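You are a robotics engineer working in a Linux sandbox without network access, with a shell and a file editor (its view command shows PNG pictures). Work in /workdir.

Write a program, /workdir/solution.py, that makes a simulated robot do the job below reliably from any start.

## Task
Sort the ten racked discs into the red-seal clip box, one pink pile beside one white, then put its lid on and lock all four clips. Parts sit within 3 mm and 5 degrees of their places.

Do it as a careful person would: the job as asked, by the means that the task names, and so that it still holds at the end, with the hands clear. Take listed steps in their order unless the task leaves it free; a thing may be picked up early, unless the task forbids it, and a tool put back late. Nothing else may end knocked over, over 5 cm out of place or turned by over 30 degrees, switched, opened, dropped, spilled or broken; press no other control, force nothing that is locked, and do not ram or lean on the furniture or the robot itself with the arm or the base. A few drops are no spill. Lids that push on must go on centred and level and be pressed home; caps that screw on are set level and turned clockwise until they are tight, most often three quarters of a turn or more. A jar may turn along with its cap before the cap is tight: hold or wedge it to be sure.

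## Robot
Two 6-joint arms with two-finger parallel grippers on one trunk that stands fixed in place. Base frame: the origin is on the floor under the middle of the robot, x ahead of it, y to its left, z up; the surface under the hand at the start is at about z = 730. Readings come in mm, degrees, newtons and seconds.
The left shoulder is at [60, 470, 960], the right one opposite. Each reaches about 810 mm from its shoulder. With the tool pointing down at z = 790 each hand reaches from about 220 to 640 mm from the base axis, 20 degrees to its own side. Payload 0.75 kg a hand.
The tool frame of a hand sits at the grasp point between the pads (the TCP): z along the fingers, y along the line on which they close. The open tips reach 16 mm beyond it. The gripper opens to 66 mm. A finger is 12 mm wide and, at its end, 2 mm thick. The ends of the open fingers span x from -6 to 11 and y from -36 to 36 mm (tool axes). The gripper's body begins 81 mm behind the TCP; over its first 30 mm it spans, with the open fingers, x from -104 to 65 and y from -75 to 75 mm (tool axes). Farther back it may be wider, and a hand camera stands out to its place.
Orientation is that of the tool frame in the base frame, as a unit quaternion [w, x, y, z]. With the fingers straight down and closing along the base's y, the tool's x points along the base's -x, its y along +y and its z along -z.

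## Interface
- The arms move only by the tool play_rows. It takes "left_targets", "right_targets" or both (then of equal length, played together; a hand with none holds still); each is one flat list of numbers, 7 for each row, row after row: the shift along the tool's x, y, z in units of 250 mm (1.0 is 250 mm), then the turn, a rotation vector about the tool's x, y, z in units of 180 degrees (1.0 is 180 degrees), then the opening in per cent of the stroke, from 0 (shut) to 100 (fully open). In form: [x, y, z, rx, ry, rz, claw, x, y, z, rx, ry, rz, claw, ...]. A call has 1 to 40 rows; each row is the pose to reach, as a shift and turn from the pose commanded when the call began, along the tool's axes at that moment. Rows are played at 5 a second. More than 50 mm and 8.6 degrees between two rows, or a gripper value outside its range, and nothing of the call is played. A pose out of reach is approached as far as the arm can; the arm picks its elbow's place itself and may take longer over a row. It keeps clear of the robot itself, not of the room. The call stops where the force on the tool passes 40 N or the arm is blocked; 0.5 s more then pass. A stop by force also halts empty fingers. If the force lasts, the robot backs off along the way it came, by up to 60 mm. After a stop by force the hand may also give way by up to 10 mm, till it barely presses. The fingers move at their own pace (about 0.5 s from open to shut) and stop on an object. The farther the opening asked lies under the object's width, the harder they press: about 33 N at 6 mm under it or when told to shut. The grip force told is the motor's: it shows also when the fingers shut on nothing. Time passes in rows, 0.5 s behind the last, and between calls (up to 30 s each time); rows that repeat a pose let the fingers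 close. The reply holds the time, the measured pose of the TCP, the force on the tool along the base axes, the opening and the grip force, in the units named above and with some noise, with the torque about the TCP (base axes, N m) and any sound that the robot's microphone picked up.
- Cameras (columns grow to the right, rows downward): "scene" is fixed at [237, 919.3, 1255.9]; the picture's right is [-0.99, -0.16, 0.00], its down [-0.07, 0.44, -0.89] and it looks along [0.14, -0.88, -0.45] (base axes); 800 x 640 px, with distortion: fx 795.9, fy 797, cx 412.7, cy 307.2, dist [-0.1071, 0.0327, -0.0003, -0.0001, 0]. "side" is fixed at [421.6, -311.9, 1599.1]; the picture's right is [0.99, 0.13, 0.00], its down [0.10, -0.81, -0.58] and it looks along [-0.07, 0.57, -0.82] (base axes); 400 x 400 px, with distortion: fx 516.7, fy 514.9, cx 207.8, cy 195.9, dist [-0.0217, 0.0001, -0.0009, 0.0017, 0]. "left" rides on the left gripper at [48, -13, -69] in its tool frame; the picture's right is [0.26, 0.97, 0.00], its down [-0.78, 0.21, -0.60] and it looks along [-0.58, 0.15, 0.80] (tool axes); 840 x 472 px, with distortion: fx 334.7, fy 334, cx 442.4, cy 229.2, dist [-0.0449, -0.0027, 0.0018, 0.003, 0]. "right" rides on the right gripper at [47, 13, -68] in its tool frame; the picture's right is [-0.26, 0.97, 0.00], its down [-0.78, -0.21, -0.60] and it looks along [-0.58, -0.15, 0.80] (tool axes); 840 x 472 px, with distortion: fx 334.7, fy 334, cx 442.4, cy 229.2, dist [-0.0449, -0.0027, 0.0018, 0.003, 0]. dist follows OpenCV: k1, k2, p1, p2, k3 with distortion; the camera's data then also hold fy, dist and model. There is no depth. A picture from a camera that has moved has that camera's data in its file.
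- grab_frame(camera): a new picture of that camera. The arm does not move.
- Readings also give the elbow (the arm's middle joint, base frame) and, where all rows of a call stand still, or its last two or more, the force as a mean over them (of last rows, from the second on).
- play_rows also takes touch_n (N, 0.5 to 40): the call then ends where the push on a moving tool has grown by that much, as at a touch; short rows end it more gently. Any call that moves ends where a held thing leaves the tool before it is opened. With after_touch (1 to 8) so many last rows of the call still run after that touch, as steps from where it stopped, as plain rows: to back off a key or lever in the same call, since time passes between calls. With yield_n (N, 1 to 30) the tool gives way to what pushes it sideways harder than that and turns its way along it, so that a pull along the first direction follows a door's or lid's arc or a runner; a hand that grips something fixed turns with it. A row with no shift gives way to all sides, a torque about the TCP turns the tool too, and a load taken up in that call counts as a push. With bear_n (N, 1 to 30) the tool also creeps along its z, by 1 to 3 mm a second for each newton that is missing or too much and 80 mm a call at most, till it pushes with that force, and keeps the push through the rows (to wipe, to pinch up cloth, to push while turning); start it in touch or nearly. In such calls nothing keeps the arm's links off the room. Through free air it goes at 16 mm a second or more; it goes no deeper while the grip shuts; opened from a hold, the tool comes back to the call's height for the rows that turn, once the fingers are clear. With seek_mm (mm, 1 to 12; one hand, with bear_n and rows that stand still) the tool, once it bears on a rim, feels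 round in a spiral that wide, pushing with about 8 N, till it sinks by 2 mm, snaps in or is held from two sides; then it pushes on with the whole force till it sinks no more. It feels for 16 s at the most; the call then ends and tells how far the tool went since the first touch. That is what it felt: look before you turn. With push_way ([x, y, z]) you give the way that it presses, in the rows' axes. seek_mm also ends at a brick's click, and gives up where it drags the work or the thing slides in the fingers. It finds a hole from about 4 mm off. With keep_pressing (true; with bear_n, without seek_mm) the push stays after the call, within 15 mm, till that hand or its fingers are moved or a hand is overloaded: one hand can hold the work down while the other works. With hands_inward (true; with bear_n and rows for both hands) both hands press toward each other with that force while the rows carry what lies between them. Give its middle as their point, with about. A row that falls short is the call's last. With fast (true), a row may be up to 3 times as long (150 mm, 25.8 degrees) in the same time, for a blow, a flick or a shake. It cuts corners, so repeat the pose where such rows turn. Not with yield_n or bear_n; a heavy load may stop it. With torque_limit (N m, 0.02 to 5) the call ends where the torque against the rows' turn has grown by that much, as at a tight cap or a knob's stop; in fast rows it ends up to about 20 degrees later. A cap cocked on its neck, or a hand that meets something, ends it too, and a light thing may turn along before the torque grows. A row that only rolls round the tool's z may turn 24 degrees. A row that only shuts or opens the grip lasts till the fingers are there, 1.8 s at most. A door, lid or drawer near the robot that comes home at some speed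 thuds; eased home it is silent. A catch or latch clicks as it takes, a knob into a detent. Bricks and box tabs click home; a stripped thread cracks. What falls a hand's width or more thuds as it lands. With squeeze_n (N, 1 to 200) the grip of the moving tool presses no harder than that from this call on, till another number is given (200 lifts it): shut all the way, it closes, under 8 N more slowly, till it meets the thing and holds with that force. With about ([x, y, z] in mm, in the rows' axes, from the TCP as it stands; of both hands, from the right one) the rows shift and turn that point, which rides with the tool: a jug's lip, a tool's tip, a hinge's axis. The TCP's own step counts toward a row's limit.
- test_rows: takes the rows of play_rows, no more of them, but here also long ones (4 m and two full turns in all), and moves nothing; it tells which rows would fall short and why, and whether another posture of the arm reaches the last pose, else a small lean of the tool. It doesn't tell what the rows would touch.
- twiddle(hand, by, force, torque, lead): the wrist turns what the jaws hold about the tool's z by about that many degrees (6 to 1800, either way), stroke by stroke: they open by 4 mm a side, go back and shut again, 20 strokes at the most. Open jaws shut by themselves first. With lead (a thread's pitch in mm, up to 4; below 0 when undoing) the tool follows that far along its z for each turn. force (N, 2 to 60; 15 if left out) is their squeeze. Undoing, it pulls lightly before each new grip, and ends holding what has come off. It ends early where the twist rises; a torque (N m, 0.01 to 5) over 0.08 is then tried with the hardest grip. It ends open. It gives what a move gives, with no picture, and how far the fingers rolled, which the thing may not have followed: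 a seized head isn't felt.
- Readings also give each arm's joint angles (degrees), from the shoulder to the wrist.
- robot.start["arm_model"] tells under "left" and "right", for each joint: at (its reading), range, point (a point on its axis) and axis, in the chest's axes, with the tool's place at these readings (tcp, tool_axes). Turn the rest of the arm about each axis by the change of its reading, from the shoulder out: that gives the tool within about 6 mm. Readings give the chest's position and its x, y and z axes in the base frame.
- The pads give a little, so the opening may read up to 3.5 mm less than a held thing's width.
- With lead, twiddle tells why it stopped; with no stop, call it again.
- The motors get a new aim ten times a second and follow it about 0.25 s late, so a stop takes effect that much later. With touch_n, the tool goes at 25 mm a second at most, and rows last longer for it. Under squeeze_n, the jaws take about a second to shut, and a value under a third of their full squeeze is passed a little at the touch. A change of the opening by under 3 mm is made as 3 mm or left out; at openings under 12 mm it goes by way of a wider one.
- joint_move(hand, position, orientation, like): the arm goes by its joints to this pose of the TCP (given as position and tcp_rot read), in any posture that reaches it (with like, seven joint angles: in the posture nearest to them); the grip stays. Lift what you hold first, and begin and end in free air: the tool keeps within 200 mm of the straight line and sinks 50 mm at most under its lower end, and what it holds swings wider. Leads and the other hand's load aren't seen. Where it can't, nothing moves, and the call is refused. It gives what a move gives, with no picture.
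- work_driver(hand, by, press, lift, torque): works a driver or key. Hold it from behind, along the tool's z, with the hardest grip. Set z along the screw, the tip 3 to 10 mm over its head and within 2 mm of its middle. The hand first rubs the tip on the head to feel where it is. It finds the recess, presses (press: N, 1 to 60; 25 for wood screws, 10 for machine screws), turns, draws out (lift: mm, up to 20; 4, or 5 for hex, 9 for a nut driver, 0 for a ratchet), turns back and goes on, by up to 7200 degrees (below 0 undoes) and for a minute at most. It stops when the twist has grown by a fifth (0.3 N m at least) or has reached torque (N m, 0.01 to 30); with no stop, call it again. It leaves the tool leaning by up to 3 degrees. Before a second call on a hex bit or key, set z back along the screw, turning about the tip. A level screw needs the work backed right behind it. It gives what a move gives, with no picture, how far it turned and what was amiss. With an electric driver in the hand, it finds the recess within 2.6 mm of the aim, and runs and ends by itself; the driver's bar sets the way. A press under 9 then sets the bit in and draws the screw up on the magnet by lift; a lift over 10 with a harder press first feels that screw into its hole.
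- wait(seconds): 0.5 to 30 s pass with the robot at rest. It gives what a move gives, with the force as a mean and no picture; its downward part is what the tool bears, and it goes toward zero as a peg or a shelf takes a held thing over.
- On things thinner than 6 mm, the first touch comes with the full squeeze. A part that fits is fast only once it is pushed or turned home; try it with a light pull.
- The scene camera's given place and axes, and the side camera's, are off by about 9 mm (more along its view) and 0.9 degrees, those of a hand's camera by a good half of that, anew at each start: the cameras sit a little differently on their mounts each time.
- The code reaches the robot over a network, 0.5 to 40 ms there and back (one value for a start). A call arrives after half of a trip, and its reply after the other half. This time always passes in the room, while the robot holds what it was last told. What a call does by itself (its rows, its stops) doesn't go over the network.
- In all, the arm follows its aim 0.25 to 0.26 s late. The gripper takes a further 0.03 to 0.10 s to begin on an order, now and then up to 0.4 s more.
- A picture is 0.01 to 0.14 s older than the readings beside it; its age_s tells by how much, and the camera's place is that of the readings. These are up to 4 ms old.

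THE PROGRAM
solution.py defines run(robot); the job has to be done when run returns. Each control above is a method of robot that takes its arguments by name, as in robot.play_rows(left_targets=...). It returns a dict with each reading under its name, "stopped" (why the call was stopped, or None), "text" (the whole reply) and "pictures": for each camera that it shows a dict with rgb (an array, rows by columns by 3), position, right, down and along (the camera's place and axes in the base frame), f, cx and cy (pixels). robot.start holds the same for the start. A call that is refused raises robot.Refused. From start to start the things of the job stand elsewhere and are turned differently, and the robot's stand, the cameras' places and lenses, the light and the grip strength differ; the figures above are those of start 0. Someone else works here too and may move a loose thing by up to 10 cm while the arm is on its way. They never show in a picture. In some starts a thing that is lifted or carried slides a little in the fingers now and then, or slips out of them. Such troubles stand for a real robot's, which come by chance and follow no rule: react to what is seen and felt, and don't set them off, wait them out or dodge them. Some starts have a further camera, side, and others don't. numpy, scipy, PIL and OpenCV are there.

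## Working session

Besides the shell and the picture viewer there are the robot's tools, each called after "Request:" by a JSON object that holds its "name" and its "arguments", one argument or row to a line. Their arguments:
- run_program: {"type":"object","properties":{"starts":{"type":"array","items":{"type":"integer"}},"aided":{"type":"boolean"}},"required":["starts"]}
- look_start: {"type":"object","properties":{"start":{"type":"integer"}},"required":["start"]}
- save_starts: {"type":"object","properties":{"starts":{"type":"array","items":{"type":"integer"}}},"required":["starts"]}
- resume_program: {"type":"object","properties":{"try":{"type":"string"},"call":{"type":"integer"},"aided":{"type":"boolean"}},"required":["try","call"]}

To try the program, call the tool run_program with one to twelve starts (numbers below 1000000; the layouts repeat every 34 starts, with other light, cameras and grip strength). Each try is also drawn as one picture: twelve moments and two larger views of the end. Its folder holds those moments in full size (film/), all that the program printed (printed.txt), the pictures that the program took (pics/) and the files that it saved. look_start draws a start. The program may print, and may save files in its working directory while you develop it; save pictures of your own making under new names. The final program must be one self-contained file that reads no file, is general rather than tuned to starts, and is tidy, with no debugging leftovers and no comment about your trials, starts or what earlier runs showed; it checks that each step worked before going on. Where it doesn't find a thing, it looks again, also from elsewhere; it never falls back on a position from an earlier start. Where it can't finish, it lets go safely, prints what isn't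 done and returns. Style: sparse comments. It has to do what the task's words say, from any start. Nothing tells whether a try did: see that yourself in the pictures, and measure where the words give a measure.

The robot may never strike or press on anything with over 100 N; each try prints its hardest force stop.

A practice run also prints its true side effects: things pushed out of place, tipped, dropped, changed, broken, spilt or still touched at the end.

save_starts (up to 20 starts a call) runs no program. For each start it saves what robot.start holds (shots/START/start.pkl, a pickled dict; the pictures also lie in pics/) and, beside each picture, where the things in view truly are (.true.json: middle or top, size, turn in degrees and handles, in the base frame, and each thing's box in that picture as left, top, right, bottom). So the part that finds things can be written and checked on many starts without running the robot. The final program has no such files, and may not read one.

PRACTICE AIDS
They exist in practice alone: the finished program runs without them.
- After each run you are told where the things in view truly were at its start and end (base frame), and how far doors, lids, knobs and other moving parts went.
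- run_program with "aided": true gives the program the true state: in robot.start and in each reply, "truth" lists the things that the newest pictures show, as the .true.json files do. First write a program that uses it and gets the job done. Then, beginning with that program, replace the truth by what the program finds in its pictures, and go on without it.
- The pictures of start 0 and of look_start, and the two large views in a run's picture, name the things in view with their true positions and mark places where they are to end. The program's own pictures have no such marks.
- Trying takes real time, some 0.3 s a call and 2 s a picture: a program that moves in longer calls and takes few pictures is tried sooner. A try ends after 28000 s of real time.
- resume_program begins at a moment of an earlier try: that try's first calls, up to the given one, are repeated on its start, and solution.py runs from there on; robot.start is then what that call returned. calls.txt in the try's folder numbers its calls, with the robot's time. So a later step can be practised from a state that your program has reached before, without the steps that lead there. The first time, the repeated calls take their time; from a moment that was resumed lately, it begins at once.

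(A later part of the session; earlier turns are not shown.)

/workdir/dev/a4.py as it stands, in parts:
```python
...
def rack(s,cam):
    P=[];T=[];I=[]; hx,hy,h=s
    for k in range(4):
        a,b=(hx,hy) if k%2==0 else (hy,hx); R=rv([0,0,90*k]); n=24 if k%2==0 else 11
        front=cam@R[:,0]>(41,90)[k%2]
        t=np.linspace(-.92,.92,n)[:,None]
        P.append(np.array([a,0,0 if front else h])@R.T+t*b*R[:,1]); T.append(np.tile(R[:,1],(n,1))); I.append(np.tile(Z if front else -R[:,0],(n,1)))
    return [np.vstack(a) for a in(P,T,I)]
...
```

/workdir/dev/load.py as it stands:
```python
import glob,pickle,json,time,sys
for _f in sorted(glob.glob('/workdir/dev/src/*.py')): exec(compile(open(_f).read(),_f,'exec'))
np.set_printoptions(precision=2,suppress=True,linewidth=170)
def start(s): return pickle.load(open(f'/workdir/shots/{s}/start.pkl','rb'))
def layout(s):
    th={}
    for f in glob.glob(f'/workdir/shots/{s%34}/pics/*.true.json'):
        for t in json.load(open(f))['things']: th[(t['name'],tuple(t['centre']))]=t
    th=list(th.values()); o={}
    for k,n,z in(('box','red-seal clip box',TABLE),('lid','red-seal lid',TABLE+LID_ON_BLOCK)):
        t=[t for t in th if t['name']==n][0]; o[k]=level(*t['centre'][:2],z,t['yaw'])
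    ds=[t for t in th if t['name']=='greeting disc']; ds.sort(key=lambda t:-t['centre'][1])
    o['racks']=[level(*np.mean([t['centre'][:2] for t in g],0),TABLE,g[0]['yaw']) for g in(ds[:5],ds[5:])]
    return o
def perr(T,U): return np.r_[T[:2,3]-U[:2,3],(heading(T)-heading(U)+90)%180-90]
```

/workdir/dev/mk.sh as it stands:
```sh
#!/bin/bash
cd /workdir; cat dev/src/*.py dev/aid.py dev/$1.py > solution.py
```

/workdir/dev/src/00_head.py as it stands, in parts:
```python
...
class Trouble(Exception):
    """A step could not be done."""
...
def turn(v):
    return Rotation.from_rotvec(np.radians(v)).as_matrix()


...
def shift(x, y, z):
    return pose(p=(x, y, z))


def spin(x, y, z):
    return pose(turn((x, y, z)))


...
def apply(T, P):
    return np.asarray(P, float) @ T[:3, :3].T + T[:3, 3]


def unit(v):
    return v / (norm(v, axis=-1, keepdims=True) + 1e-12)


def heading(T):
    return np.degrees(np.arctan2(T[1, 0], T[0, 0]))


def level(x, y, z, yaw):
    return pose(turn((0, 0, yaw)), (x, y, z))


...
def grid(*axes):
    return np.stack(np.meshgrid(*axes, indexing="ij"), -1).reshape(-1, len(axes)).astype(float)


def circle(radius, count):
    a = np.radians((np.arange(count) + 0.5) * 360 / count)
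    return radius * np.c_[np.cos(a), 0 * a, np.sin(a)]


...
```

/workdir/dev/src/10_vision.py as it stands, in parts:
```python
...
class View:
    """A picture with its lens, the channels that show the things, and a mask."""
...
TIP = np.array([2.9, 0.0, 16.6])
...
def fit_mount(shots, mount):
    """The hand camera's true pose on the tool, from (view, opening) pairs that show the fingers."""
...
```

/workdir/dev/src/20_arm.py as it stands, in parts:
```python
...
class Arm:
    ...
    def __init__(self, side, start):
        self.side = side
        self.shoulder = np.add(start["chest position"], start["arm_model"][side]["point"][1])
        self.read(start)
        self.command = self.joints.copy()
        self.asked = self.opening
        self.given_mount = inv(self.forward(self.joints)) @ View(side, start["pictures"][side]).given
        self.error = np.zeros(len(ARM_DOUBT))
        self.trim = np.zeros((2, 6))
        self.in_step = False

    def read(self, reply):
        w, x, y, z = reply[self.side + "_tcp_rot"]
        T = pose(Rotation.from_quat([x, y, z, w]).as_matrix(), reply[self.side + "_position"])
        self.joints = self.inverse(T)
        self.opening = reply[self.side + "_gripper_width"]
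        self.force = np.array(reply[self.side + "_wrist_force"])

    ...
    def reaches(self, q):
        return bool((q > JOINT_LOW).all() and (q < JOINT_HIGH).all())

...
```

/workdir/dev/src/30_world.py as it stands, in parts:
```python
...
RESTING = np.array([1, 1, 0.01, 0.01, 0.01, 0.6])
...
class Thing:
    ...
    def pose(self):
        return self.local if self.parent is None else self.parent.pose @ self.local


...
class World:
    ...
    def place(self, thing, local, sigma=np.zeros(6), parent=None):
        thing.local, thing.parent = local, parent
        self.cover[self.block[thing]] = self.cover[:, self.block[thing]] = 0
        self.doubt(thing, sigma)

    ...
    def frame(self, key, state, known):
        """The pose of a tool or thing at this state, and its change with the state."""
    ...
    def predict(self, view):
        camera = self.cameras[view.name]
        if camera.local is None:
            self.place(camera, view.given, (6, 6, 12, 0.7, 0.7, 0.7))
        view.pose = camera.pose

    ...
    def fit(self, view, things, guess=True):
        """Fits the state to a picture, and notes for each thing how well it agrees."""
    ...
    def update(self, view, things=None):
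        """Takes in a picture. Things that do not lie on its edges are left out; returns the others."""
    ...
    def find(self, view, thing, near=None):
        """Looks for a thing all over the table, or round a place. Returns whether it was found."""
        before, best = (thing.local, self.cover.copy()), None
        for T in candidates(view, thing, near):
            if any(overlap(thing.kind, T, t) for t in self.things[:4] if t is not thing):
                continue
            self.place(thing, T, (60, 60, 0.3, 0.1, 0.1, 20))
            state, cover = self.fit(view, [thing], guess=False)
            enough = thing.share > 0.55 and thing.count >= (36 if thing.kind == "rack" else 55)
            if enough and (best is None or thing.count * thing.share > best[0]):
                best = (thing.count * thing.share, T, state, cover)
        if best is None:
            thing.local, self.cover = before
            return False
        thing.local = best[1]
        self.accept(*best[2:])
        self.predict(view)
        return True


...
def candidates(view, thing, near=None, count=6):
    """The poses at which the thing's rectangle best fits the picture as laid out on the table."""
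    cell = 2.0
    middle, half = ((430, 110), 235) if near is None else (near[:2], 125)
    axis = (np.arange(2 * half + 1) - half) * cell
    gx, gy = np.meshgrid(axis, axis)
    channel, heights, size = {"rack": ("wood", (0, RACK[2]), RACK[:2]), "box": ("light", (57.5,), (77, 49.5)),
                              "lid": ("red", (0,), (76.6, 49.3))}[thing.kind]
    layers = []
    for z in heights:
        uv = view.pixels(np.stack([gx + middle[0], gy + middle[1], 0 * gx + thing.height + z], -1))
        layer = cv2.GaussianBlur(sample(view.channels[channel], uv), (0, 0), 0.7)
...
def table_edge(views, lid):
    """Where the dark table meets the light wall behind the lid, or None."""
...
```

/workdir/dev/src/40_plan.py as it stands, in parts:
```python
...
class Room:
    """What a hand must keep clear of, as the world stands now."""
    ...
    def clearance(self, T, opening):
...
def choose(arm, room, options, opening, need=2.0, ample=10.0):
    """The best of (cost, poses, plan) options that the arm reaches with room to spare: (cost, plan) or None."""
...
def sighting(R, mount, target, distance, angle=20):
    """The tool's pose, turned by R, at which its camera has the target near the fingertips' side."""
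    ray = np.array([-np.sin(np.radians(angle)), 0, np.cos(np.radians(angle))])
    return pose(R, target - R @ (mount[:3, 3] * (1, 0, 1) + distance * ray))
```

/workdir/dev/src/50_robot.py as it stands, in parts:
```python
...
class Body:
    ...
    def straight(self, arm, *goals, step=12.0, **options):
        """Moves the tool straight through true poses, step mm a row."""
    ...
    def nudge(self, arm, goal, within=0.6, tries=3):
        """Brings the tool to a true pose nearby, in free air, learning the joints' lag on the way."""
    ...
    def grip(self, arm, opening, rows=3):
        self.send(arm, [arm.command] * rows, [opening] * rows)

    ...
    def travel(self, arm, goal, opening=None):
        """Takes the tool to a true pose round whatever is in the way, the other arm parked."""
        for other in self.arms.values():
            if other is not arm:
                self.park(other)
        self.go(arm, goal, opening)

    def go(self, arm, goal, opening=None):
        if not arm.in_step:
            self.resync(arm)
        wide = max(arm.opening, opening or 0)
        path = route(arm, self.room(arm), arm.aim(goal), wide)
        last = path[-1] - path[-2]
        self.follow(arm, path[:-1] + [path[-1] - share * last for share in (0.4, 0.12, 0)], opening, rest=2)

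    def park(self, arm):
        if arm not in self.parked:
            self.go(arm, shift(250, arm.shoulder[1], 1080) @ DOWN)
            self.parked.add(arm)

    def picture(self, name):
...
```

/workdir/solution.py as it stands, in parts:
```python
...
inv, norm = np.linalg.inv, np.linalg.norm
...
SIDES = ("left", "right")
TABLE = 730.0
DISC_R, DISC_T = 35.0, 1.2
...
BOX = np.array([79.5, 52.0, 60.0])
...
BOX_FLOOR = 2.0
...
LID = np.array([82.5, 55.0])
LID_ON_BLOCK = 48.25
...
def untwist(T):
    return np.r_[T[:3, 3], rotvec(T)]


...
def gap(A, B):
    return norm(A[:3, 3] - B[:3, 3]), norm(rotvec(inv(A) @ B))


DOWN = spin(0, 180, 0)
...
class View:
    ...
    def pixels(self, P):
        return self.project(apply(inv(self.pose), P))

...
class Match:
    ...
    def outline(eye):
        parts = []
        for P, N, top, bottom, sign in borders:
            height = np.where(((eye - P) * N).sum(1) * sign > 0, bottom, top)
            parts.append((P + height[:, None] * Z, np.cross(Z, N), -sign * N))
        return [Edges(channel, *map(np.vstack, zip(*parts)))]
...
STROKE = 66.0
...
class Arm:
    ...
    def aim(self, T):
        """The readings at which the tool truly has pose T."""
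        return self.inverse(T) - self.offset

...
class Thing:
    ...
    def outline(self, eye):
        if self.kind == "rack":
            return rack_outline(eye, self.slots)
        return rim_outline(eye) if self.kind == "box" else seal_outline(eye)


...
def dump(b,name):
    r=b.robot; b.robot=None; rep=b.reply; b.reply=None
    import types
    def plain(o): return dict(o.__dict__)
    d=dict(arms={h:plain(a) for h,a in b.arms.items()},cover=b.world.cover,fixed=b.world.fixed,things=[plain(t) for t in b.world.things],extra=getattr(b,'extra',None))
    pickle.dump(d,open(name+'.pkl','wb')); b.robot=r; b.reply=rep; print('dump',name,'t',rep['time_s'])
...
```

View /workdir/dev/m.png

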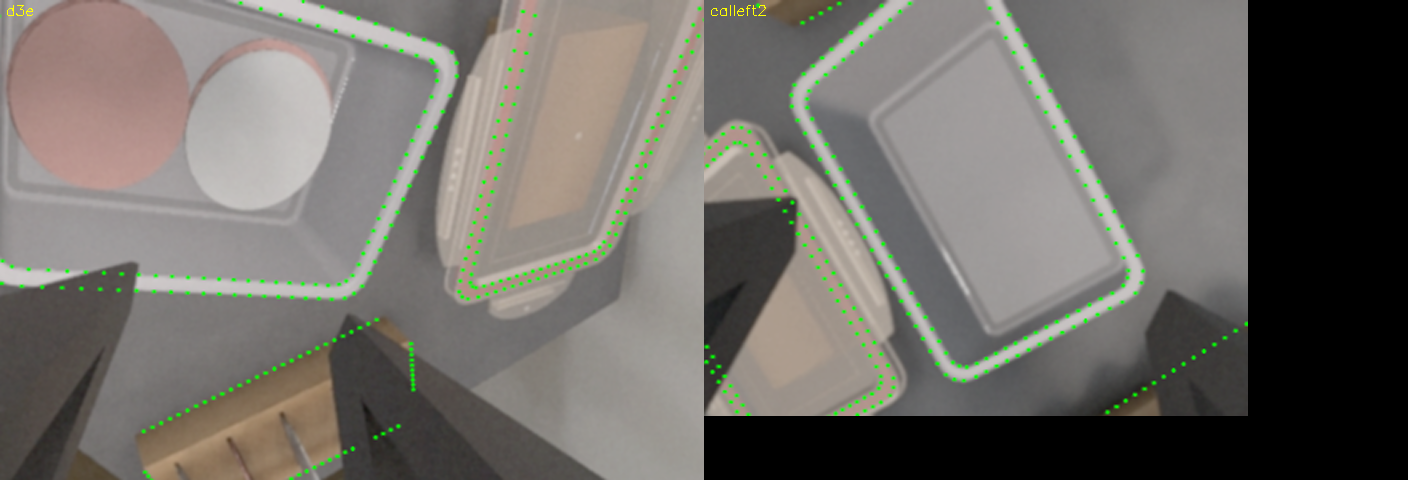

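```bash
cd /workdir; cat > dev/src/60_job.py <<'EOF'


# ------------------------------------------------------------------- grips

BITE = 11.0
PILE_END = {"pink": 0, "white": 180}


def up(height):
    return shift(0, 0, height)


def disc_grip(D, flip, lean):
    return D @ spin(0, 0, flip) @ spin(0, lean, 0) @ up(DISC_R - BITE) @ DOWN @ shift(*-TIP)


def disc_release(pile, height, way, tilt, roll, flip):
    """A disc that leans over the pile on its lowest point, which faces the end wall if way is 0."""
    kick = 2.0 * min(abs(way) / 60, 1)
    return (pile @ shift(-0.2 * height, 0, height + 2.5) @ spin(0, 0, way + 90) @ shift(0, kick - DISC_R, 0)
            @ spin(-tilt, 0, 0) @ up(DISC_R) @ spin(0, roll, 0) @ spin(0, 0, flip) @ DOWN)


def lid_grip(end, side, lean):
    """A pinch on the lid's ridge beside a corner, in the lid's frame."""
    return (shift(57 * end, 49.5 * side, 4.8 * abs(np.sin(np.radians(lean))) - 1) @ spin(0, 0, 90 + 90 * end)
            @ DOWN @ spin(0, lean, 0) @ shift(*-TIP))


def straddle(inner, outer, flip, lean):
    """The tool's pose and opening with its tips at two (outward, upward) places by a hinge."""
    a, b = np.array([inner[0], 0, inner[1]]), np.array([outer[0], 0, outer[1]])
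    T = pose(turn((0, np.degrees(np.arctan2(a[2] - b[2], b[0] - a[0])), 0)), (a + b) / 2)
    return T @ spin(0, 0, 90 + flip) @ DOWN @ spin(0, lean, 0) @ shift(*-TIP), norm(b - a)


def hinge(L, k):
    return L @ spin(0, 0, 90 * k) @ shift(HINGE[k % 2], 0, 0.4)


# --------------------------------------------------------------------- job

class Job(Body):
    """The job as a series of steps, each chosen from the state that the last one left."""

    def __init__(self, robot):
        super().__init__(robot)
        self.counts = {"pink": 0, "white": 0}
        self.open_clips = {k: 0 for k in range(4)}
        self.lid_on = False
        self.last = None

    def next_step(self):
        world = self.world
        if any(thing.local is None for thing in world.things[:4]):
            return self.survey
        if isinstance(world.disc.parent, Arm):
            return self.lay_disc
        if world.racked:
            return self.pick_disc
        if isinstance(world.lid.parent, Arm):
            return self.lay_lid
        if not self.lid_on:
            return self.pick_lid
        return self.lock_clip if self.open_clips else None

    def work(self):
        for arm in self.arms.values():
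            self.calibrate(arm)
        troubles = 0
        while self.next_step() and troubles < 12:
            try:
                self.next_step()()
            except Trouble as trouble:
                print("Trying again:", trouble)
                troubles += 1
                self.withdraw()
        for arm in self.arms.values():
            self.park(arm)

    def withdraw(self):
        for arm in self.arms.values():
            if arm.pose[2, 3] < 880:
                self.straight(arm, up(50) @ arm.pose, step=10)

    # Finding things

    def calibrate(self, arm):
        """Finds how the hand's camera sits, from its own fingers against the wall."""
        best = 0, arm.given_mount
        for y, tilt in ((300, 35), (200, 45), (380, 25)):
            self.go(arm, shift(380, y * np.sign(arm.shoulder[1]), 1050) @ DOWN @ spin(0, -tilt, 0))
            shots = []
            for opening in (22, 44, 66):
                self.grip(arm, opening, 4)
                shots.append((View(arm.side, self.robot.grab_frame(camera=arm.side)["pictures"][arm.side]), arm.opening))
            mount, share = fit_mount(shots, arm.given_mount)
            best = max(best, (share, mount), key=lambda fit: fit[0])
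            if share > 0.65:
                break
        self.world.place(self.world.cameras[arm.side], best[1], parent=arm)

    def look(self, arm):
        """Takes a picture, and seeks what is no longer in its place. Returns the things seen."""
        world, view = self.world, self.picture(arm.side)
        seen = world.update(view)
        for thing in (world.lid, *world.racks, world.box):
            if thing in seen or thing.parent is not None:
                continue
            if thing.local is None:
                found = (thing is world.lid or world.lid.local is not None) and world.find(view, thing)
            else:
                found = thing.visible >= 50 and world.find(view, thing, thing.pose)
            if found:
                seen.append(thing)
        self.view = view
        return seen

    def survey(self):
        world, views = self.world, []
        for height, across in ((1080, 0), (1020, 60), (1130, -60)):
            for arm in self.arms.values():
                sign = np.sign(arm.shoulder[1])
                for y, tilt, yaw in ((170, 18, 0), (0, 0, -25), (150, -12, 20), (20, 22, 15)):
                    self.travel(arm, level(350, 90 + sign * (y + across), height, sign * yaw) @ DOWN @ spin(0, -tilt, 0), STROKE)
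                    if world.lid in self.look(arm):
                        views.append(self.view)
            if all(thing.local is not None for thing in world.things[:4]):
                break
        else:
            raise Trouble("not everything was found on the table")
        if world.block_pose is None:
            world.block_pose = world.lid.pose @ up(-LID_ON_BLOCK)
            world.wall = table_edge(views[-3:], world.lid.pose) or world.lid.pose[0, 3] + 75

    def sight(self, arm, thing, R=None, opening=None):
        """Looks at a thing from above, if need be from several places; first with the tool turned by R."""
        world, tried = self.world, []
        for distance in (220, 290, 360, 260):
            target = thing.pose[:3, 3] + (BOX[2] if thing is world.box else 0) * Z
            turns = [(0, R)] if R is not None and not tried else []
            outward = unit((target - arm.shoulder) * (1, 1, 0))
            for yaw, tilt in itertools.product(range(0, 360, 30), (0, 15, 30, 45)):
                turns.append((20 + tilt / 10, turn(-tilt * np.cross(Z, outward)) @ (spin(0, 0, yaw) @ DOWN)[:3, :3]))
            options = []
            for cost, R_tool in turns:
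                T = sighting(R_tool, world.cameras[arm.side].local, target, distance, 16)
                options.append((cost + 10 * sum(gap(T, old)[1] < 45 for old in tried), [T], T))
            best = choose(arm, self.room(arm), options, max(arm.opening, opening or 0), need=8, ample=20)
            if best:
                tried.append(best[1])
                self.travel(arm, best[1], opening)
                seen = self.look(arm)
                if thing in seen and thing.count >= 35:
                    return seen
        thing.local = None
        raise Trouble(f"the {thing.kind} is not where it was")

    def approach(self, arm, goal, heights, wanted):
        """Comes down to goal(0) in stages, and corrects the aim from a picture at each."""
        for height in heights:
            self.straight(arm, goal(height), step=10)
            self.nudge(arm, goal(height), within=1.2)
            aimed, seen = goal(height), self.look(arm)
            if not any(thing in seen for thing in wanted):
                raise Trouble(f"the {wanted[0].kind} was lost from sight")
            if gap(aimed, goal(height))[0] > 8:
                raise Trouble(f"the {wanted[0].kind} has moved")
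            self.nudge(arm, goal(height), within=0.6 if height == heights[-1] else 2.5)

    # Discs

    def pile_frame(self, colour):
        """The frame on top of a pile, with x toward its end of the box."""
        return spin(0, 0, PILE_END[colour]) @ shift(PILE_X, 0, BOX_FLOOR + DISC_PITCH * self.counts[colour])

    def plan_pick(self, arm, room, D):
        options = []
        for plan in itertools.product((0, 180), range(-70, 71, 10)):
            G = disc_grip(D, *plan)
            options.append((abs(plan[1]) / 15, [G, up(75) @ G], plan))
        return choose(arm, room, options, 26, need=3)

    def plan_lay(self, arm, colour, held):
        pile, options = self.world.box.pose @ self.pile_frame(colour), []
        for plan in itertools.product(range(-150, 181, 30), (20, 30, 40, 50), (-40, -20, 0, 20, 40), (0, 180)):
            way, tilt, roll, _ = plan
            cost = min(abs(way), 120) / 12 + abs(tilt - 40) / 10 + abs(roll) / 20
            options.append((cost, [disc_release(pile, h, *plan) @ inv(held) for h in (0, 70)], plan))
        return choose(arm, Room(self.world), options, 14, need=3, ample=8)

    def pick_disc(self):
        world, choices = self.world, []
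        world.current, room = None, None
        room = Room(world)
        held = shift(*TIP + (DISC_R - BITE) * Z)
        for arm in self.arms.values():
            lays = {colour: self.plan_lay(arm, colour, held) for colour in {d.colour for d in world.racked}}
            for disc in world.racked:
                pick = lays[disc.colour] and self.plan_pick(arm, room, disc.rack.pose @ disc.seat)
                if pick:
                    choices.append((pick[0] + lays[disc.colour][0] + 3 * (arm is not self.last), arm, disc, pick[1]))
        if not choices:
            raise Trouble("no arm reaches both a disc and the box")
        _, arm, disc, plan = min(choices, key=lambda choice: choice[0])
        self.last = arm

        self.travel(arm, up(75) @ disc_grip(disc.rack.pose @ disc.seat, *plan), 26)
        before = disc.rack.pose
        if disc.rack not in self.look(arm):
            self.sight(arm, disc.rack)
            return
        if gap(before, disc.rack.pose)[0] > 15:
            return
        world.current = disc
        world.place(world.disc, disc.seat, (1.5, 1, 0.5, 1.5, 0.01, 0.8), disc.rack)
        self.approach(arm, lambda h: up(h) @ disc_grip(world.disc.pose, *plan), (28, 0), [world.disc, disc.rack])
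        self.grip(arm, 0, 4)
        centre = (inv(arm.pose) @ world.disc.pose)[:3, 3] * (1, 0, 1)
        world.place(world.disc, shift(*centre), (1.5, 0.4, 1.0, 0.6, 0.01, 0.6), arm)
        world.racked.remove(disc)
        self.straight(arm, up(30) @ arm.pose, step=7, rest=0)
        self.straight(arm, up(45) @ arm.pose, step=20)

    def lay_disc(self):
        world = self.world
        arm, colour = world.disc.parent, world.current.colour
        best = self.plan_lay(arm, colour, world.disc.local)
        if not best:
            raise Trouble("the box is out of the arm's reach")

        def goal(height):
            return disc_release(world.box.pose @ self.pile_frame(colour), height, *best[1]) @ inv(world.disc.local)

        before = world.box.pose
        seen = self.sight(arm, world.box, goal(0)[:3, :3])
        if world.disc not in seen:
            raise Trouble("the disc is not in the hand")
        if gap(before, world.box.pose)[0] > 10 or world.current.colour != colour:
            return
        self.travel(arm, goal(70))
        self.approach(arm, goal, (30, 0), [world.box, *world.piles.values()])
        self.grip(arm, 14, 2)
        world.current = world.disc.parent = world.disc.local = None
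        back = arm.pose @ up(-25)
        self.straight(arm, back, step=8, rest=0)
        self.straight(arm, up(50) @ back, step=25, opening=40)
        pile = world.piles[colour]
        world.place(pile, self.pile_frame(colour) @ up(DISC_T / 2) @ spin(90, 0, 0), (2.5, 0.2, 2.5, 0.2, 0.01, 0.2), world.box)
        self.counts[colour] += 1
        self.sight(arm, world.box, goal(0)[:3, :3])

    # Lid

    def lid_seat(self, half_turn):
        return self.world.box.pose @ spin(0, 0, half_turn) @ up(LID_ON_BOX)

    def plan_lid(self, arm):
        world, options = self.world, []
        for plan in itertools.product((1, -1), (1, -1), range(-40, 41, 10)):
            G = world.lid.pose @ lid_grip(*plan)
            for half_turn in (0, 180):
                S = self.lid_seat(half_turn) @ lid_grip(*plan)
                if abs(arm.aim(S) - arm.aim(G)).max() < 200:
                    pick = choose(arm, Room(world, [world.lid]), [(abs(plan[2]) / 5, [G, up(45) @ G], plan)], 30)
                    lay = pick and choose(arm, Room(world, [world.lid, world.box]), [(0, [S, up(45) @ S], 0)], 20)
                    if lay:
                        options.append((pick[0] + lay[0], arm, plan))
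        return options

    def pick_lid(self):
        world = self.world
        options = [option for arm in self.arms.values() for option in self.plan_lid(arm)]
        if not options:
            raise Trouble("no arm reaches both the lid and the box")
        _, arm, plan = min(options, key=lambda option: option[0])

        def goal(height):
            return up(height) @ world.lid.pose @ lid_grip(*plan)

        before = world.lid.pose
        self.sight(arm, world.lid, goal(0)[:3, :3], 30)
        if gap(before, world.lid.pose)[0] > 10:
            return
        self.travel(arm, goal(45), 30)
        self.approach(arm, goal, (35, 10), [world.lid])
        self.straight(arm, goal(0), step=4, rest=2)
        self.grip(arm, 0, 4)
        if not 6 < arm.opening < 14:
            self.grip(arm, 30)
            raise Trouble("the fingers missed the lid's ridge")
        world.place(world.lid, inv(arm.pose) @ world.lid.pose, (2, 2, 1.5, 2, 2, 2), arm)
        self.straight(arm, up(15) @ arm.pose, step=4, rest=0)
        self.straight(arm, up(40) @ arm.pose, step=10, rest=2)
        self.look(arm)

    def lay_lid(self):
        world = self.world
        arm = world.lid.parent

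        def goal(height, half_turn):
            return up(height) @ self.lid_seat(half_turn) @ inv(world.lid.local)

        options = [(0, [goal(0, a), goal(45, a)], a) for a in (0, 180)]
        best = choose(arm, Room(world, [world.box]), options, 20)
        if not best:
            raise Trouble("the box is out of the arm's reach")
        half_turn = best[1]
        before = world.box.pose
        self.sight(arm, world.box, goal(0, half_turn)[:3, :3])
        if gap(before, world.box.pose)[0] > 10:
            return
        self.travel(arm, goal(45, half_turn))
        self.approach(arm, lambda h: goal(h, half_turn), (30, 9), [world.lid])
        self.straight(arm, goal(-1, half_turn), step=2, rest=2)
        self.grip(arm, 20)
        world.place(world.lid, self.lid_seat(half_turn), (3, 3, 2, 2, 2, 2))
        world.lid.height, world.box.tracked = TABLE + LID_ON_BOX, False
        self.straight(arm, up(40) @ arm.pose, step=8)
        self.sight(arm, world.lid, arm.pose[:3, :3], STROKE)
        corners = apply(world.lid.pose, grid((-1, 1), (-1, 1), (0,)) * (*LID, 1))
        self.lid_on = True
        world.place(world.lid, level(*world.lid.pose[:2, 3], world.lid.height, heading(world.lid.pose)), RESTING)
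        world.place(world.box, up(-LID_ON_BOX), parent=world.lid)
        for pile in world.piles.values():
            pile.tracked = False

    # Clips

    def lock_clip(self):
        raise Trouble("clips")


def run(robot):
    Job(robot).work()
EOF
python - <<'EOF'
import re
p='/workdir/dev/src/30_world.py'
s=open(p).read()
s=s.replace("""        for T in candidates(view, thing, near):
            if any(""","""        for T in candidates(view, thing, near):
            if near is not None and T[:, 0] @ near[:, 0] < 0:
                T = T @ spin(0, 0, 180)
            if any(""")
s=s.replace("(near[:2], 125)","(near[:2, 3], 125)").replace("or round a place","or near a pose")
open(p,'w').write(s)
EOF
cat > dev/t_plan.py <<'EOF'
exec(open('/workdir/dev/load.py').read())
class R: pass
def job(s):
    r=R(); r.start=start(s); j=Job(r); L=layout(s); w=j.world
    w.place(w.box,L['box']); w.place(w.lid,L['lid'])
    for a,b in zip(w.racks,L['racks']): w.place(a,b)
    w.block_pose=w.lid.pose@up(-LID_ON_BLOCK); w.wall=w.lid.pose[0,3]+85
    return j
if __name__=='__main__':
  for s in range(34):
    t=time.time(); j=job(s); w=j.world; held=shift(*TIP+(DISC_R-BITE)*Z); room=Room(w)
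    o=f'{s:2d} '
    lay={}
    for h,a in j.arms.items():
        lay[h]=[j.plan_lay(a,c,held) for c in('pink','white')]
        o+=h[0]+':'+' '.join('   -----  ' if not l else f'{l[0]:3.0f}/{l[1][0]:4d},{l[1][1]}' for l in lay[h])+' '
    for d in w.racked:
        p={h:j.plan_pick(a,room,d.rack.pose@d.seat) for h,a in j.arms.items()}
        ok=[(p[h][0]+max(l[0] for l in lay[h]),h) for h in SIDES if p[h] and all(lay[h])]
        o+=f'{min(ok)[1][0]}{min(ok)[0]:<3.0f}' if ok else ('!'+''.join(h[0] for h in SIDES if p[h])).ljust(4)
    w.racked=[]
    op=[x for a in j.arms.values() for x in j.plan_lid(a)]
    b=min(op,key=lambda x:x[0]) if op else None
    print(o,'lid',b and (round(b[0]),b[1].side[0],b[2]),f'{time.time()-t:.1f}s',flush=True)
EOF
python dev/t_plan.py
```

```text
 0 l:  3/   0,40   3/   0,40 r: 19/ 180,30  23/  60,30 l5  l5  l5  l5  l6  l5  l6  l6  l7  l8   lid (9, 'l', (-1, -1, 0)) 0.6s
 1 l:  3/   0,20   4/   0,20 r:  3/   0,40   7/   0,20 l6  l6  l6  l6  l6  l9  r9  r9  r9  r9   lid (8, 'l', (-1, -1, -10)) 0.5s
 2 l:  3/   0,30   4/   0,20 r: 14/ 120,30  13/   0,30 l5  l5  l6  l6  l6  r16 r16 r16 r17 r18  lid (7, 'l', (-1, -1, 0)) 0.5s
 3 l:  4/   0,20   4/   0,20 r:  5/   0,30  10/  60,20 l6  l6  l6  l6  l6  l7  l9  l9  l10 l11  lid (7, 'l', (-1, -1, 0)) 0.5s
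 4 l:  3/   0,40   2/   0,40 r:  6/   0,20   3/   0,40 l5  l5  l5  l5  l5  l6  l6  r7  r7  r7   lid (8, 'l', (-1, -1, 0)) 0.6s
 5 l:  3/   0,40   3/   0,40 r: 10/ -60,20   4/   0,30 l6  l5  l5  l5  l5  l6  l6  l6  l7  l7   lid (8, 'l', (-1, -1, 0)) 0.6s
 6 l:  2/   0,40   6/   0,20 r: 26/  30,20  19/  60,30 l8  l8  l8  l12 !   l9  l10 l11 l13 r28  lid (7, 'l', (-1, -1, 0)) 0.7s
 7 l:  4/   0,40   2/   0,40 r: 11/ -60,20   3/   0,30 l6  l6  l6  l6  l6  l8  l8  l10 l10 !    lid (8, 'l', (-1, -1, 0)) 0.6s
 8 l:  5/   0,20   4/   0,20 r:  4/   0,20   3/   0,40 l6  l7  l7  l7  l7  r5  r5  r5  r5  r5   lid (7, 'l', (-1, -1, 0)) 0.6s
 9 l:  5/   0,20   3/   0,30 r:  5/   0,20   4/   0,30 l6  l6  l6  l6  l6  l14 r7  r7  r7  r7   lid (7, 'l', (-1, -1, 0)) 0.6s
10 l:  3/   0,40   4/   0,40 r:   -----      -----   l6  l6  l6  l6  l6  l8  l8  l9  l11 l11  lid (7, 'l', (-1, -1, 0)) 0.6s
11 l:  2/   0,40   3/   0,40 r:  3/   0,40   7/   0,20 l6  l5  l5  l5  l5  r10 r10 r10 !   !    lid (10, 'r', (1, -1, -20)) 0.5s
12 l:  3/   0,40   3/   0,30 r:  5/   0,30   8/ -30,20 l6  l6  l6  l6  l6  l7  l7  l8  l9  l10  lid (7, 'l', (-1, -1, 0)) 0.5s
13 l:  3/   0,40   3/   0,40 r: 18/ -30,20  18/-150,30 l5  l5  l5  l5  l5  l6  l7  l7  l8  l10  lid (8, 'l', (-1, -1, 0)) 0.6s
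14 l:  3/   0,40   3/   0,40 r:  4/   0,30   8/ -30,20 l5  l5  l5  l5  l5  l7  l8  l8  l9  r10  lid (8, 'l', (-1, -1, 0)) 0.5s
15 l:  3/   0,40   5/   0,40 r:   -----      -----   l7  l7  l7  l7  l7  l7  l8  l8  l9  l11  lid (8, 'l', (-1, -1, 0)) 0.6s
16 l:  3/   0,30   5/   0,30 r:  3/   0,40   4/   0,20 l8  l8  l8  l8  l8  r6  r6  r6  r6  r6   lid (7, 'r', (1, -1, 0)) 0.6s
17 l:  4/   0,20   2/   0,40 r: 23/ 180,30    -----   l6  l6  l6  l6  l6  l6  l6  l6  l6  l7   lid (8, 'l', (-1, -1, 0)) 0.6s
18 l:  2/   0,40   3/   0,40 r: 26/ -60,30  27/ 150,30 l5  l5  l5  l5  l5  l10 l19 r28 r28 r28  lid (8, 'l', (-1, -1, 0)) 0.6s
19 l:  3/   0,40   3/   0,30 r:  3/   0,40   5/   0,30 !   l5  l5  l5  l5  r7  r7  r7  r9  r17  lid (7, 'l', (-1, -1, 0)) 0.6s
20 l:  4/   0,20   3/   0,40 r: 13/  90,20  14/   0,30 l6  l6  l6  l6  !   l6  l6  l7  l7  l8   lid (7, 'l', (-1, -1, 0)) 0.6s
21 l:  4/   0,20   4/   0,20 r:  5/   0,30   5/   0,30 l7  l7  l6  l6  l7  r8  r8  r7  r7  r7   lid (6, 'l', (-1, -1, 0)) 0.6s
22 l:  3/   0,40   3/   0,40 r: 12/ -90,20   7/   0,40 l5  l5  l5  l5  l5  l6  l7  l7  l8  r31  lid (9, 'l', (-1, -1, 0)) 0.6s
23 l:  4/   0,40   3/   0,40 r: 25/-150,30  26/ -60,30 l6  l6  l6  l6  l6  l7  l7  l8  l8  l9   lid (9, 'l', (-1, -1, 0)) 0.6s
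24 l:  4/   0,20   4/   0,20 r:  5/   0,20   3/   0,40 l6  l6  l6  l6  l7  r7  r7  r7  r7  r7   lid (9, 'r', (1, -1, -10)) 0.6s
25 l:  4/   0,30   6/   0,20 r:  8/   0,30  10/  60,20 l8  l8  l8  l8  l8  l8  l8  l8  l9  l10  lid (7, 'l', (-1, -1, 0)) 0.6s
26 l:  2/   0,40   5/   0,20 r:   -----    28/  90,30 l7  l7  l7  l7  l7  l9  l9  l10 l12 !    lid (7, 'l', (-1, -1, 0)) 0.6s
27 l:  3/   0,30   4/   0,20 r:  8/  30,20   3/   0,40 l6  l6  l6  l6  !   r9  r9  r9  r10 r11  lid (9, 'l', (-1, -1, -10)) 0.5s
28 l:  3/   0,40   5/   0,30 r:  3/   0,40   5/   0,30 l8  l8  l8  l8  l12 r7  r7  r7  r7  r7   lid (10, 'l', (-1, -1, 0)) 0.6s
29 l:  3/   0,30   3/   0,30 r: 19/ 180,30  25/ -90,20 l5  l5  l5  l5  l5  r26 r26 r27 r27 r27  lid (8, 'l', (-1, -1, 0)) 0.6s
30 l:  4/   0,20   3/   0,30 r: 13/ 150,30  11/   0,30 l6  l6  l6  l6  l6  l8  l9  l10 l11 r16  lid (8, 'l', (-1, -1, 0)) 0.6s
31 l:  3/   0,40   2/   0,40 r:   -----      -----   l5  l5  l5  l5  l8  l5  l5  l5  l5  l5   lid (8, 'l', (-1, -1, 0)) 0.6s
32 l:  4/   0,30   3/   0,30 r: 11/ -60,20   3/   0,30 l5  l5  l5  l5  l6  l7  l7  l8  l9  l10  lid (8, 'l', (-1, -1, 0)) 0.6s
33 l:  4/   0,20   4/   0,20 r:  4/   0,30   7/   0,20 l6  l6  l6  l6  l6  r9  l7  l7  l7  l8   lid (6, 'l', (-1, -1, 0)) 0.6s
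```

```bash
cd /workdir; cat > dev/t_plan2.py <<'EOF'
exec(open('/workdir/dev/t_plan.py').read().split("if __name__")[0])
for s in (6,7,11,19,20,26,27,22,18,29):
    j=job(s); w=j.world; room=Room(w)
    for d in w.racked:
        D=d.rack.pose@d.seat
        p={h:j.plan_pick(a,room,D) for h,a in j.arms.items()}
        if not any(p.values()):
            print(s,'disc',D[:3,3],round(heading(D)),'lid',w.lid.pose[:2,3],'wall',w.wall)
            for h,a in j.arms.items():
                o=[]
                for plan in itertools.product((0,180),range(-70,71,20)):
                    G=disc_grip(D,*plan)
                    if a.reaches(a.aim(G)): o.append((plan,round(room.clearance(G,26)),a.reaches(a.aim(up(75)@G))))
                print('   ',h,o)
EOF
python dev/t_plan2.py
```

```text
6 disc [508.26 360.17 775.  ] -83 lid [473. 120.] wall 558.0
    left [((0, -70), -21, True), ((0, -50), -24, True), ((0, -30), -29, True), ((0, -10), -34, True), ((0, 10), -40, True), ((0, 30), -46, True), ((0, 50), -50, True), ((180, -50), -49, True), ((180, -30), -45, True), ((180, -10), -39, True), ((180, 10), -33, True), ((180, 30), -28, True), ((180, 50), -24, True), ((180, 70), -35, True)]
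    right []
7 disc [ 471.26 -110.63  775.  ] -83 lid [457. 100.] wall 542.0
    left [((0, -70), -22, True), ((0, -50), -3, True), ((180, 50), -18, True), ((180, 70), -35, True)]
    right [((0, -10), -13, True), ((0, 10), -19, True), ((0, 30), -25, True), ((0, 50), -29, True), ((0, 70), -35, True), ((180, -70), -31, True), ((180, -50), -28, True), ((180, -30), -24, True), ((180, -10), -18, True), ((180, 10), -12, True)]
11 disc [ 541.98 -154.54  775.  ] -88 lid [542.  19.] wall 627.0
    left []
    right [((0, 10), -1, True), ((0, 30), -2, True), ((0, 50), -4, True), ((0, 70), -35, True), ((180, -70), -4, True), ((180, -50), -3, True), ((180, -30), -2, True), ((180, -10), -1, True)]
11 disc [ 577.96 -153.29  775.  ] -88 lid [542.  19.] wall 627.0
    left []
    right [((0, 10), -37, False), ((0, 30), -38, True), ((0, 50), -40, True), ((0, 70), -40, True), ((180, -70), -40, True), ((180, -50), -39, True), ((180, -30), -38, True), ((180, -10), -36, False)]
19 disc [223.01 238.06 775.  ] -91 lid [494.  68.] wall 579.0
    left [((0, -70), -41, False), ((0, -30), -4, True), ((0, -10), -2, True), ((0, 10), 0, True), ((0, 30), -4, True), ((0, 50), -12, True), ((0, 70), -45, True), ((180, -70), -42, True), ((180, -50), -7, True), ((180, -30), -5, True), ((180, -10), -2, True), ((180, 10), 0, True), ((180, 30), -3, True), ((180, 50), -7, True), ((180, 70), -41, True)]
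    right [((0, 50), -12, True), ((0, 70), -45, True), ((180, -70), -42, True), ((180, -50), -7, True)]
20 disc [495.53 345.72 775.  ] -95 lid [487. 164.] wall 572.0
    left [((0, -70), -20, True), ((0, -50), -18, True), ((0, -30), -15, True), ((0, -10), -11, True), ((0, 10), -7, True), ((0, 30), -3, True), ((0, 50), -17, True), ((0, 70), -35, True), ((180, -70), -20, True), ((180, -50), -1, True), ((180, -30), -4, True), ((180, -10), -8, True), ((180, 10), -12, True), ((180, 30), -16, True), ((180, 50), -19, True), ((180, 70), -35, True)]
    right []
26 disc [515.96 -45.49 775.  ] -88 lid [513. 184.] wall 598.0
    left [((0, -70), -21, True), ((0, -50), 1, True), ((180, 50), -16, True), ((180, 70), -35, True)]
    right [((0, 30), -5, True), ((0, 50), -7, True), ((0, 70), -35, True), ((180, -70), -7, True), ((180, -50), -6, True), ((180, -30), -5, True)]
27 disc [589.82 259.98 775.  ] -94 lid [573.  60.] wall 658.0
    left [((0, -70), -26, True), ((0, -50), -25, True), ((0, -30), -22, True), ((0, -10), -19, True), ((0, 10), -15, False), ((180, -10), -16, False), ((180, 10), -19, True), ((180, 30), -22, True), ((180, 50), -25, True), ((180, 70), -35, True)]
    right []
```

```bash
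cd /workdir; cat > dev/t_wall.py <<'EOF'
exec(open('/workdir/dev/t_plan.py').read().split("if __name__")[0])
for s in range(34):
    j=job(s); w=j.world; o=f'{s:2d} lid {w.lid.pose[0,3]:.0f}'
    ds=[(d.rack.pose@d.seat) for d in w.racked]
    far=max(D[0,3]+75*abs(D[0,1]) for D in ds); near=min(D[0,3]-75*abs(D[0,1]) for D in ds)
    o+=f' palm {near:.0f}..{far:.0f} '
    for name in j.fixed:
        v=View(name,j.robot.start['pictures'][name]); w.predict(v); t=time.time(); seen=w.update(v)
        e=table_edge([v],w.lid.pose)
        o+=f' | {name} '+' '.join(f'{t.kind[0]}{t.count}/{t.share:.1f}' for t in w.things[:4])+f' wall {e and round(e)} d={e and round(e-far)}'
    print(o,flush=True)
EOF
python dev/t_wall.py
```

```text
 0 lid 564 palm 252..627  | scene r37/0.6 r44/0.5 b113/0.7 l116/0.7 wall 634 d=7 | side r58/0.7 r58/0.6 b104/0.7 l80/0.5 wall 644 d=17
 1 lid 547 palm 276..597  | scene r67/0.7 r67/0.7 b110/0.7 l87/0.5 wall 649 d=52 | side r67/0.7 r72/0.8 b147/0.9 l116/0.7 wall 643 d=46
 2 lid 577 palm 345..638  | scene r29/0.4 r49/0.8 b79/0.5 l80/0.5 wall 685 d=47 | side r54/0.7 r52/0.7 b143/0.9 l131/0.8 wall 699 d=61
 3 lid 598 palm 283..603  | scene r71/0.7 r29/0.3 b106/0.7 l112/0.7 wall 694 d=91 | side r80/0.8 r62/0.6 b105/0.7 l70/0.4 wall 702 d=99
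 4 lid 511 palm 164..548  | scene r60/0.7 r69/0.7 b90/0.6 l111/0.7 wall 583 d=35 | side r70/0.8 r51/0.6 b125/0.8 l99/0.6 wall 585 d=37
 5 lid 499 palm 164..485  | scene r42/0.5 r40/0.6 b91/0.6 l90/0.6 wall 583 d=98 | side r82/0.8 r57/0.6 b132/0.8 l115/0.7 wall 585 d=100
 6 lid 473 palm 217..583  | scene r68/0.8 r41/0.7 b131/0.8 l84/0.5 wall 583 d=0 | side r69/0.7 r54/0.7 b134/0.8 l81/0.5 wall 597 d=14
 7 lid 457 palm 170..546  | scene r29/0.4 r42/0.4 b124/0.8 l101/0.6 wall 549 d=3 | side r30/0.1 r52/0.9 b123/0.8 l84/0.5 wall 533 d=-13
 8 lid 507 palm 167..504  | scene r30/0.4 r59/0.6 b81/0.5 l99/0.6 wall 583 d=79 | side r67/0.8 r70/0.8 b130/0.8 l106/0.7 wall 601 d=97
 9 lid 493 palm 154..542  | scene r70/0.7 r40/0.5 b91/0.6 l113/0.7 wall 581 d=39 | side r62/0.6 r61/0.6 b142/0.9 l90/0.6 wall 597 d=55
10 lid 555 palm 252..561  | scene r49/0.8 r69/0.8 b78/0.5 l124/0.8 wall 647 d=86 | side r46/0.8 r47/0.8 b137/0.9 l73/0.5 wall 631 d=70
11 lid 542 palm 222..653  | scene r38/0.6 r66/0.7 b94/0.6 l86/0.5 wall 648 d=-5 | side r66/0.8 r64/0.7 b139/0.9 l94/0.6 wall 634 d=-19
12 lid 562 palm 245..539  | scene r74/0.7 r55/0.6 b114/0.7 l120/0.8 wall 646 d=107 | side r62/0.8 r64/0.6 b131/0.8 l64/0.4 wall 646 d=107
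13 lid 476 palm 198..538  | scene r49/0.6 r59/0.6 b91/0.6 l108/0.7 wall 592 d=55 | side r53/0.6 r52/0.9 b142/0.9 l75/0.5 wall 582 d=45
14 lid 514 palm 179..543  | scene r44/0.7 r9/0.1 b99/0.6 l109/0.7 wall 590 d=47 | side r84/0.8 r43/0.6 b139/0.9 l121/0.8 wall 590 d=47
15 lid 512 palm 162..550  | scene r46/0.5 r61/0.7 b94/0.6 l110/0.7 wall 590 d=40 | side r51/0.6 r76/0.8 b135/0.8 l111/0.7 wall 592 d=42
16 lid 511 palm 169..543  | scene r40/0.4 r75/0.8 b110/0.7 l99/0.6 wall 587 d=44 | side r71/0.7 r66/0.7 b138/0.9 l124/0.8 wall 603 d=60
17 lid 493 palm 186..478  | scene r74/0.8 r45/0.5 b103/0.6 l69/0.4 wall 583 d=105 | side r66/0.6 r51/0.6 b133/0.8 l65/0.4 wall 583 d=105
18 lid 585 palm 269..568  | scene r74/0.7 r49/0.8 b96/0.6 l125/0.8 wall 685 d=117 | side r52/0.6 r31/0.5 b145/0.9 l87/0.5 wall 683 d=115
19 lid 494 palm 148..595  | scene r58/0.6 r78/0.8 b94/0.6 l85/0.5 wall 584 d=-11 | side r21/0.2 r34/0.6 b138/0.9 l100/0.6 wall 582 d=-13
20 lid 487 palm 221..570  | scene r62/0.6 r76/0.8 b96/0.6 l94/0.6 wall 585 d=15 | side r32/0.4 r43/0.7 b132/0.8 l90/0.6 wall 583 d=13
21 lid 489 palm 271..553  | scene r51/0.8 r18/0.2 b92/0.6 l103/0.7 wall 585 d=32 | side r69/0.7 r56/0.7 b118/0.7 l112/0.7 wall 597 d=44
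22 lid 489 palm 175..569  | scene r51/0.7 r20/0.2 b88/0.6 l84/0.5 wall 591 d=22 | side r61/0.8 r40/0.6 b120/0.8 l69/0.4 wall 577 d=8
23 lid 481 palm 208..522  | scene r46/0.7 r66/0.7 b110/0.7 l123/0.8 wall 583 d=61 | side r67/0.6 r38/0.4 b83/0.5 l76/0.5 wall 595 d=73
24 lid 484 palm 170..531  | scene r11/0.1 r83/0.8 b112/0.7 l60/0.4 wall 598 d=67 | side r42/0.7 r46/0.6 b134/0.8 l97/0.6 wall 706 d=175
25 lid 503 palm 184..507  | scene r56/0.7 r27/0.1 b96/0.6 l107/0.7 wall 585 d=78 | side r44/0.6 r29/0.2 b130/0.8 l76/0.5 wall 583 d=77
26 lid 513 palm 183..591  | scene r81/0.8 r53/0.6 b112/0.7 l121/0.8 wall 589 d=-2 | side r61/0.7 r62/0.7 b111/0.7 l55/0.3 wall 593 d=2
27 lid 573 palm 324..665  | scene r59/0.7 r41/0.4 b87/0.4 l126/0.8 wall 685 d=20 | side r64/0.5 r69/0.6 b144/0.9 l89/0.6 wall 691 d=26
28 lid 530 palm 221..599  | scene r72/0.7 r74/0.7 b88/0.6 l97/0.6 wall 636 d=37 | side r74/0.7 r52/0.5 b118/0.7 l117/0.7 wall 646 d=47
29 lid 585 palm 337..629  | scene r35/0.4 r44/0.7 b126/0.8 l116/0.7 wall 749 d=120 | side r74/0.7 r57/0.8 b130/0.8 l100/0.6 wall 737 d=108
30 lid 558 palm 259..571  | scene r54/0.5 r73/0.7 b109/0.7 l124/0.8 wall 640 d=69 | side r71/0.7 r76/0.7 b148/0.9 l111/0.7 wall 648 d=77
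31 lid 505 palm 219..573  | scene r69/0.7 r19/0.3 b85/0.5 l92/0.6 wall 585 d=12 | side r39/0.7 r43/0.6 b112/0.7 l83/0.5 wall 581 d=8
32 lid 450 palm 185..479  | scene r75/0.8 r51/0.6 b97/0.6 l130/0.8 wall 584 d=105 | side r64/0.7 r61/0.6 b146/0.9 l90/0.6 wall 586 d=107
33 lid 496 palm 181..508  | scene r25/0.2 r53/0.7 b103/0.6 l108/0.7 wall 584 d=76 | side r58/0.8 r51/0.5 b125/0.8 l100/0.6 wall 584 d=76
```

```bash
cd /workdir; mv dev/aid.py dev/old/aid1.py; cat > dev/aid.py <<'EOF'


import pickle,time,sys,types,os,traceback
np.set_printoptions(precision=1,suppress=True,linewidth=200)
_m=types.ModuleType('sol'); sys.modules['sol']=_m
def _register():
    for _n,_c in list(globals().items()):
        if isinstance(_c,type) and _c.__module__ in(__name__,'sol','builtins') and _n in('Arm','World','Thing','Disc','Job','Dbg','View','Trouble'):
            _c.__module__='sol'; setattr(_m,_n,_c)
_log=open('log.txt','w',buffering=1)
def log(*a): print(*a,file=_log)
def truth(rep):
    t=rep.get('truth',[]); return t['things'] if isinstance(t,dict) else t
class Proxy:
    def __init__(s,r,n=0): s._r=r; s.n=n; s.pic=0; s.reply=r.start; s.things=[]
    def __getattr__(s,k):
        a=getattr(s._r,k)
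        if k in('start','Refused'): return a
        def call(*x,**kw):
            s.n+=1; rep=a(*x,**kw); s.reply=rep
            if k=='grab_frame': s.things=truth(rep)
            extra=[l for l in rep['text'].split('\n') if 'heard' in l]
            if extra or rep['stopped']: log(f'   #{s.n}',k,rep['stopped'],extra)
            return rep
        return call
def mark(view,world,name,seen=()):
    im=(255*(np.clip(view.rgb[:,:,::-1],0,255)/255.)**.7).astype(np.uint8).copy()
    for t in world.things:
        if t.local is None or not t.tracked: continue
        for p in view.pixels(apply(t.pose,world.outline(view,t).points)):
            if abs(p).max()<2000: cv2.circle(im,(int(p[0]*16),int(p[1]*16)),12,(0,255,0) if t in seen else (0,0,255),-1,cv2.LINE_AA,4)
    cv2.imwrite(name+'.jpg',im,[1,88])
def perr(T,t): return np.r_[T[:2,3]-t['centre'][:2],(heading(T)-t['yaw']+90)%180-90]
class Dbg(Job):
    def names(s):
        w=s.world; return {w.racks[0]:'r0',w.racks[1]:'r1',w.box:'box',w.lid:'lid',w.disc:'disc',w.piles['pink']:'P',w.piles['white']:'W'}
    def look(s,arm,*a,**k):
        b=arm.pose; t=time.process_time(); seen=super().look(arm,*a,**k); t=time.process_time()-t; s.report(arm,b,seen,t); return seen
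    def report(s,arm,b,seen,t):
        w=s.world; n=s.robot.n; mark(s.view,w,f'v{n:04d}',seen); N=s.names()
        o=f'  #{n} {arm.side[0]} t{t:.1f} corr{arm.pose[:3,3]-b[:3,3]} '+' '.join(f"{'' if x in seen else '!'}{N[x]}:{x.count}/{x.visible}" for x in w.things if x.local is not None and x.tracked and (x.visible>=10 or x in seen))
        for x,nm in((w.box,'red-seal clip box'),(w.lid,'red-seal lid')):
            for tr in s.robot.things:
                if tr['name']==nm and x.local is not None and x in seen: o+=f' E{N[x]}{perr(x.pose,tr)}'
        if isinstance(w.disc.parent,Arm): o+=f' held{untwist(w.disc.local)[:4]}'
        if isinstance(w.lid.parent,Arm): o+=f' heldlid{w.lid.local[:3,3]} tilt{np.degrees(w.lid.pose[2,:2])}'
        log(o)
    def next_step(s):
        f=super().next_step()
        if f is None: return None
        def step():
            r=s.robot; s.robot=None; v=s.__dict__.pop('view',None); _register(); pickle.dump(s,open(f's{r.n:04d}.pkl','wb')); s.robot=r; s.view=v
            w=s.world
            log(f'== #{r.n} {f.__name__} t={r.reply["time_s"]:.0f} wall={w.wall:.0f}',' '.join(f'{d.red/max(d.weight,1):.2f}' for d in w.racked+[w.current]*bool(w.current)))
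            try: f()
            except Trouble as e: log('TROUBLE',e); raise
            s.after(f.__name__)
        return step
    def after(s,name):
        w=s.world; B=[t for t in s.robot.things if t['name']=='red-seal clip box']
        if name=='lay_disc' and B:
            B=level(*B[0]['centre'][:2],TABLE,B[0]['yaw'])
            if B[:,0]@w.box.pose[:,0]<0: B=B@spin(0,0,180)
            ds=[(apply(inv(B),t['centre']),t['tilt']) for t in s.robot.things if t['name']=='greeting disc']
            log('  true piles',' '.join(f'{p}'+('' if t in(0,180) else f'T{t}') for p,t in sorted(ds,key=lambda d:(d[0][0]>0,d[0][2])) if abs(p[0])<75 and abs(p[1])<50))
        if name=='lay_disc': log('  est piles',[p.local[:2,3] for p in w.piles.values() if p.local is not None])
def revive(robot,path):
    _register(); j=pickle.load(open(path,'rb')); j.robot=Proxy(robot,int(path[-8:-4])); return j
def guarded(f):
    try: f()
    except Exception: log(traceback.format_exc()); print(traceback.format_exc()[-900:])
EOF
cat > dev/full.py <<'EOF'
def run(robot):
    guarded(Dbg(Proxy(robot)).work)
EOF
sed -i 's/G, up(75) @ G\], plan))\n        return choose(arm, room, options, 26/X/' dev/src/60_job.py
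dev/mk.sh full; python -c "import ast;ast.parse(open('solution.py').read())"
```

```text
(no output)
```

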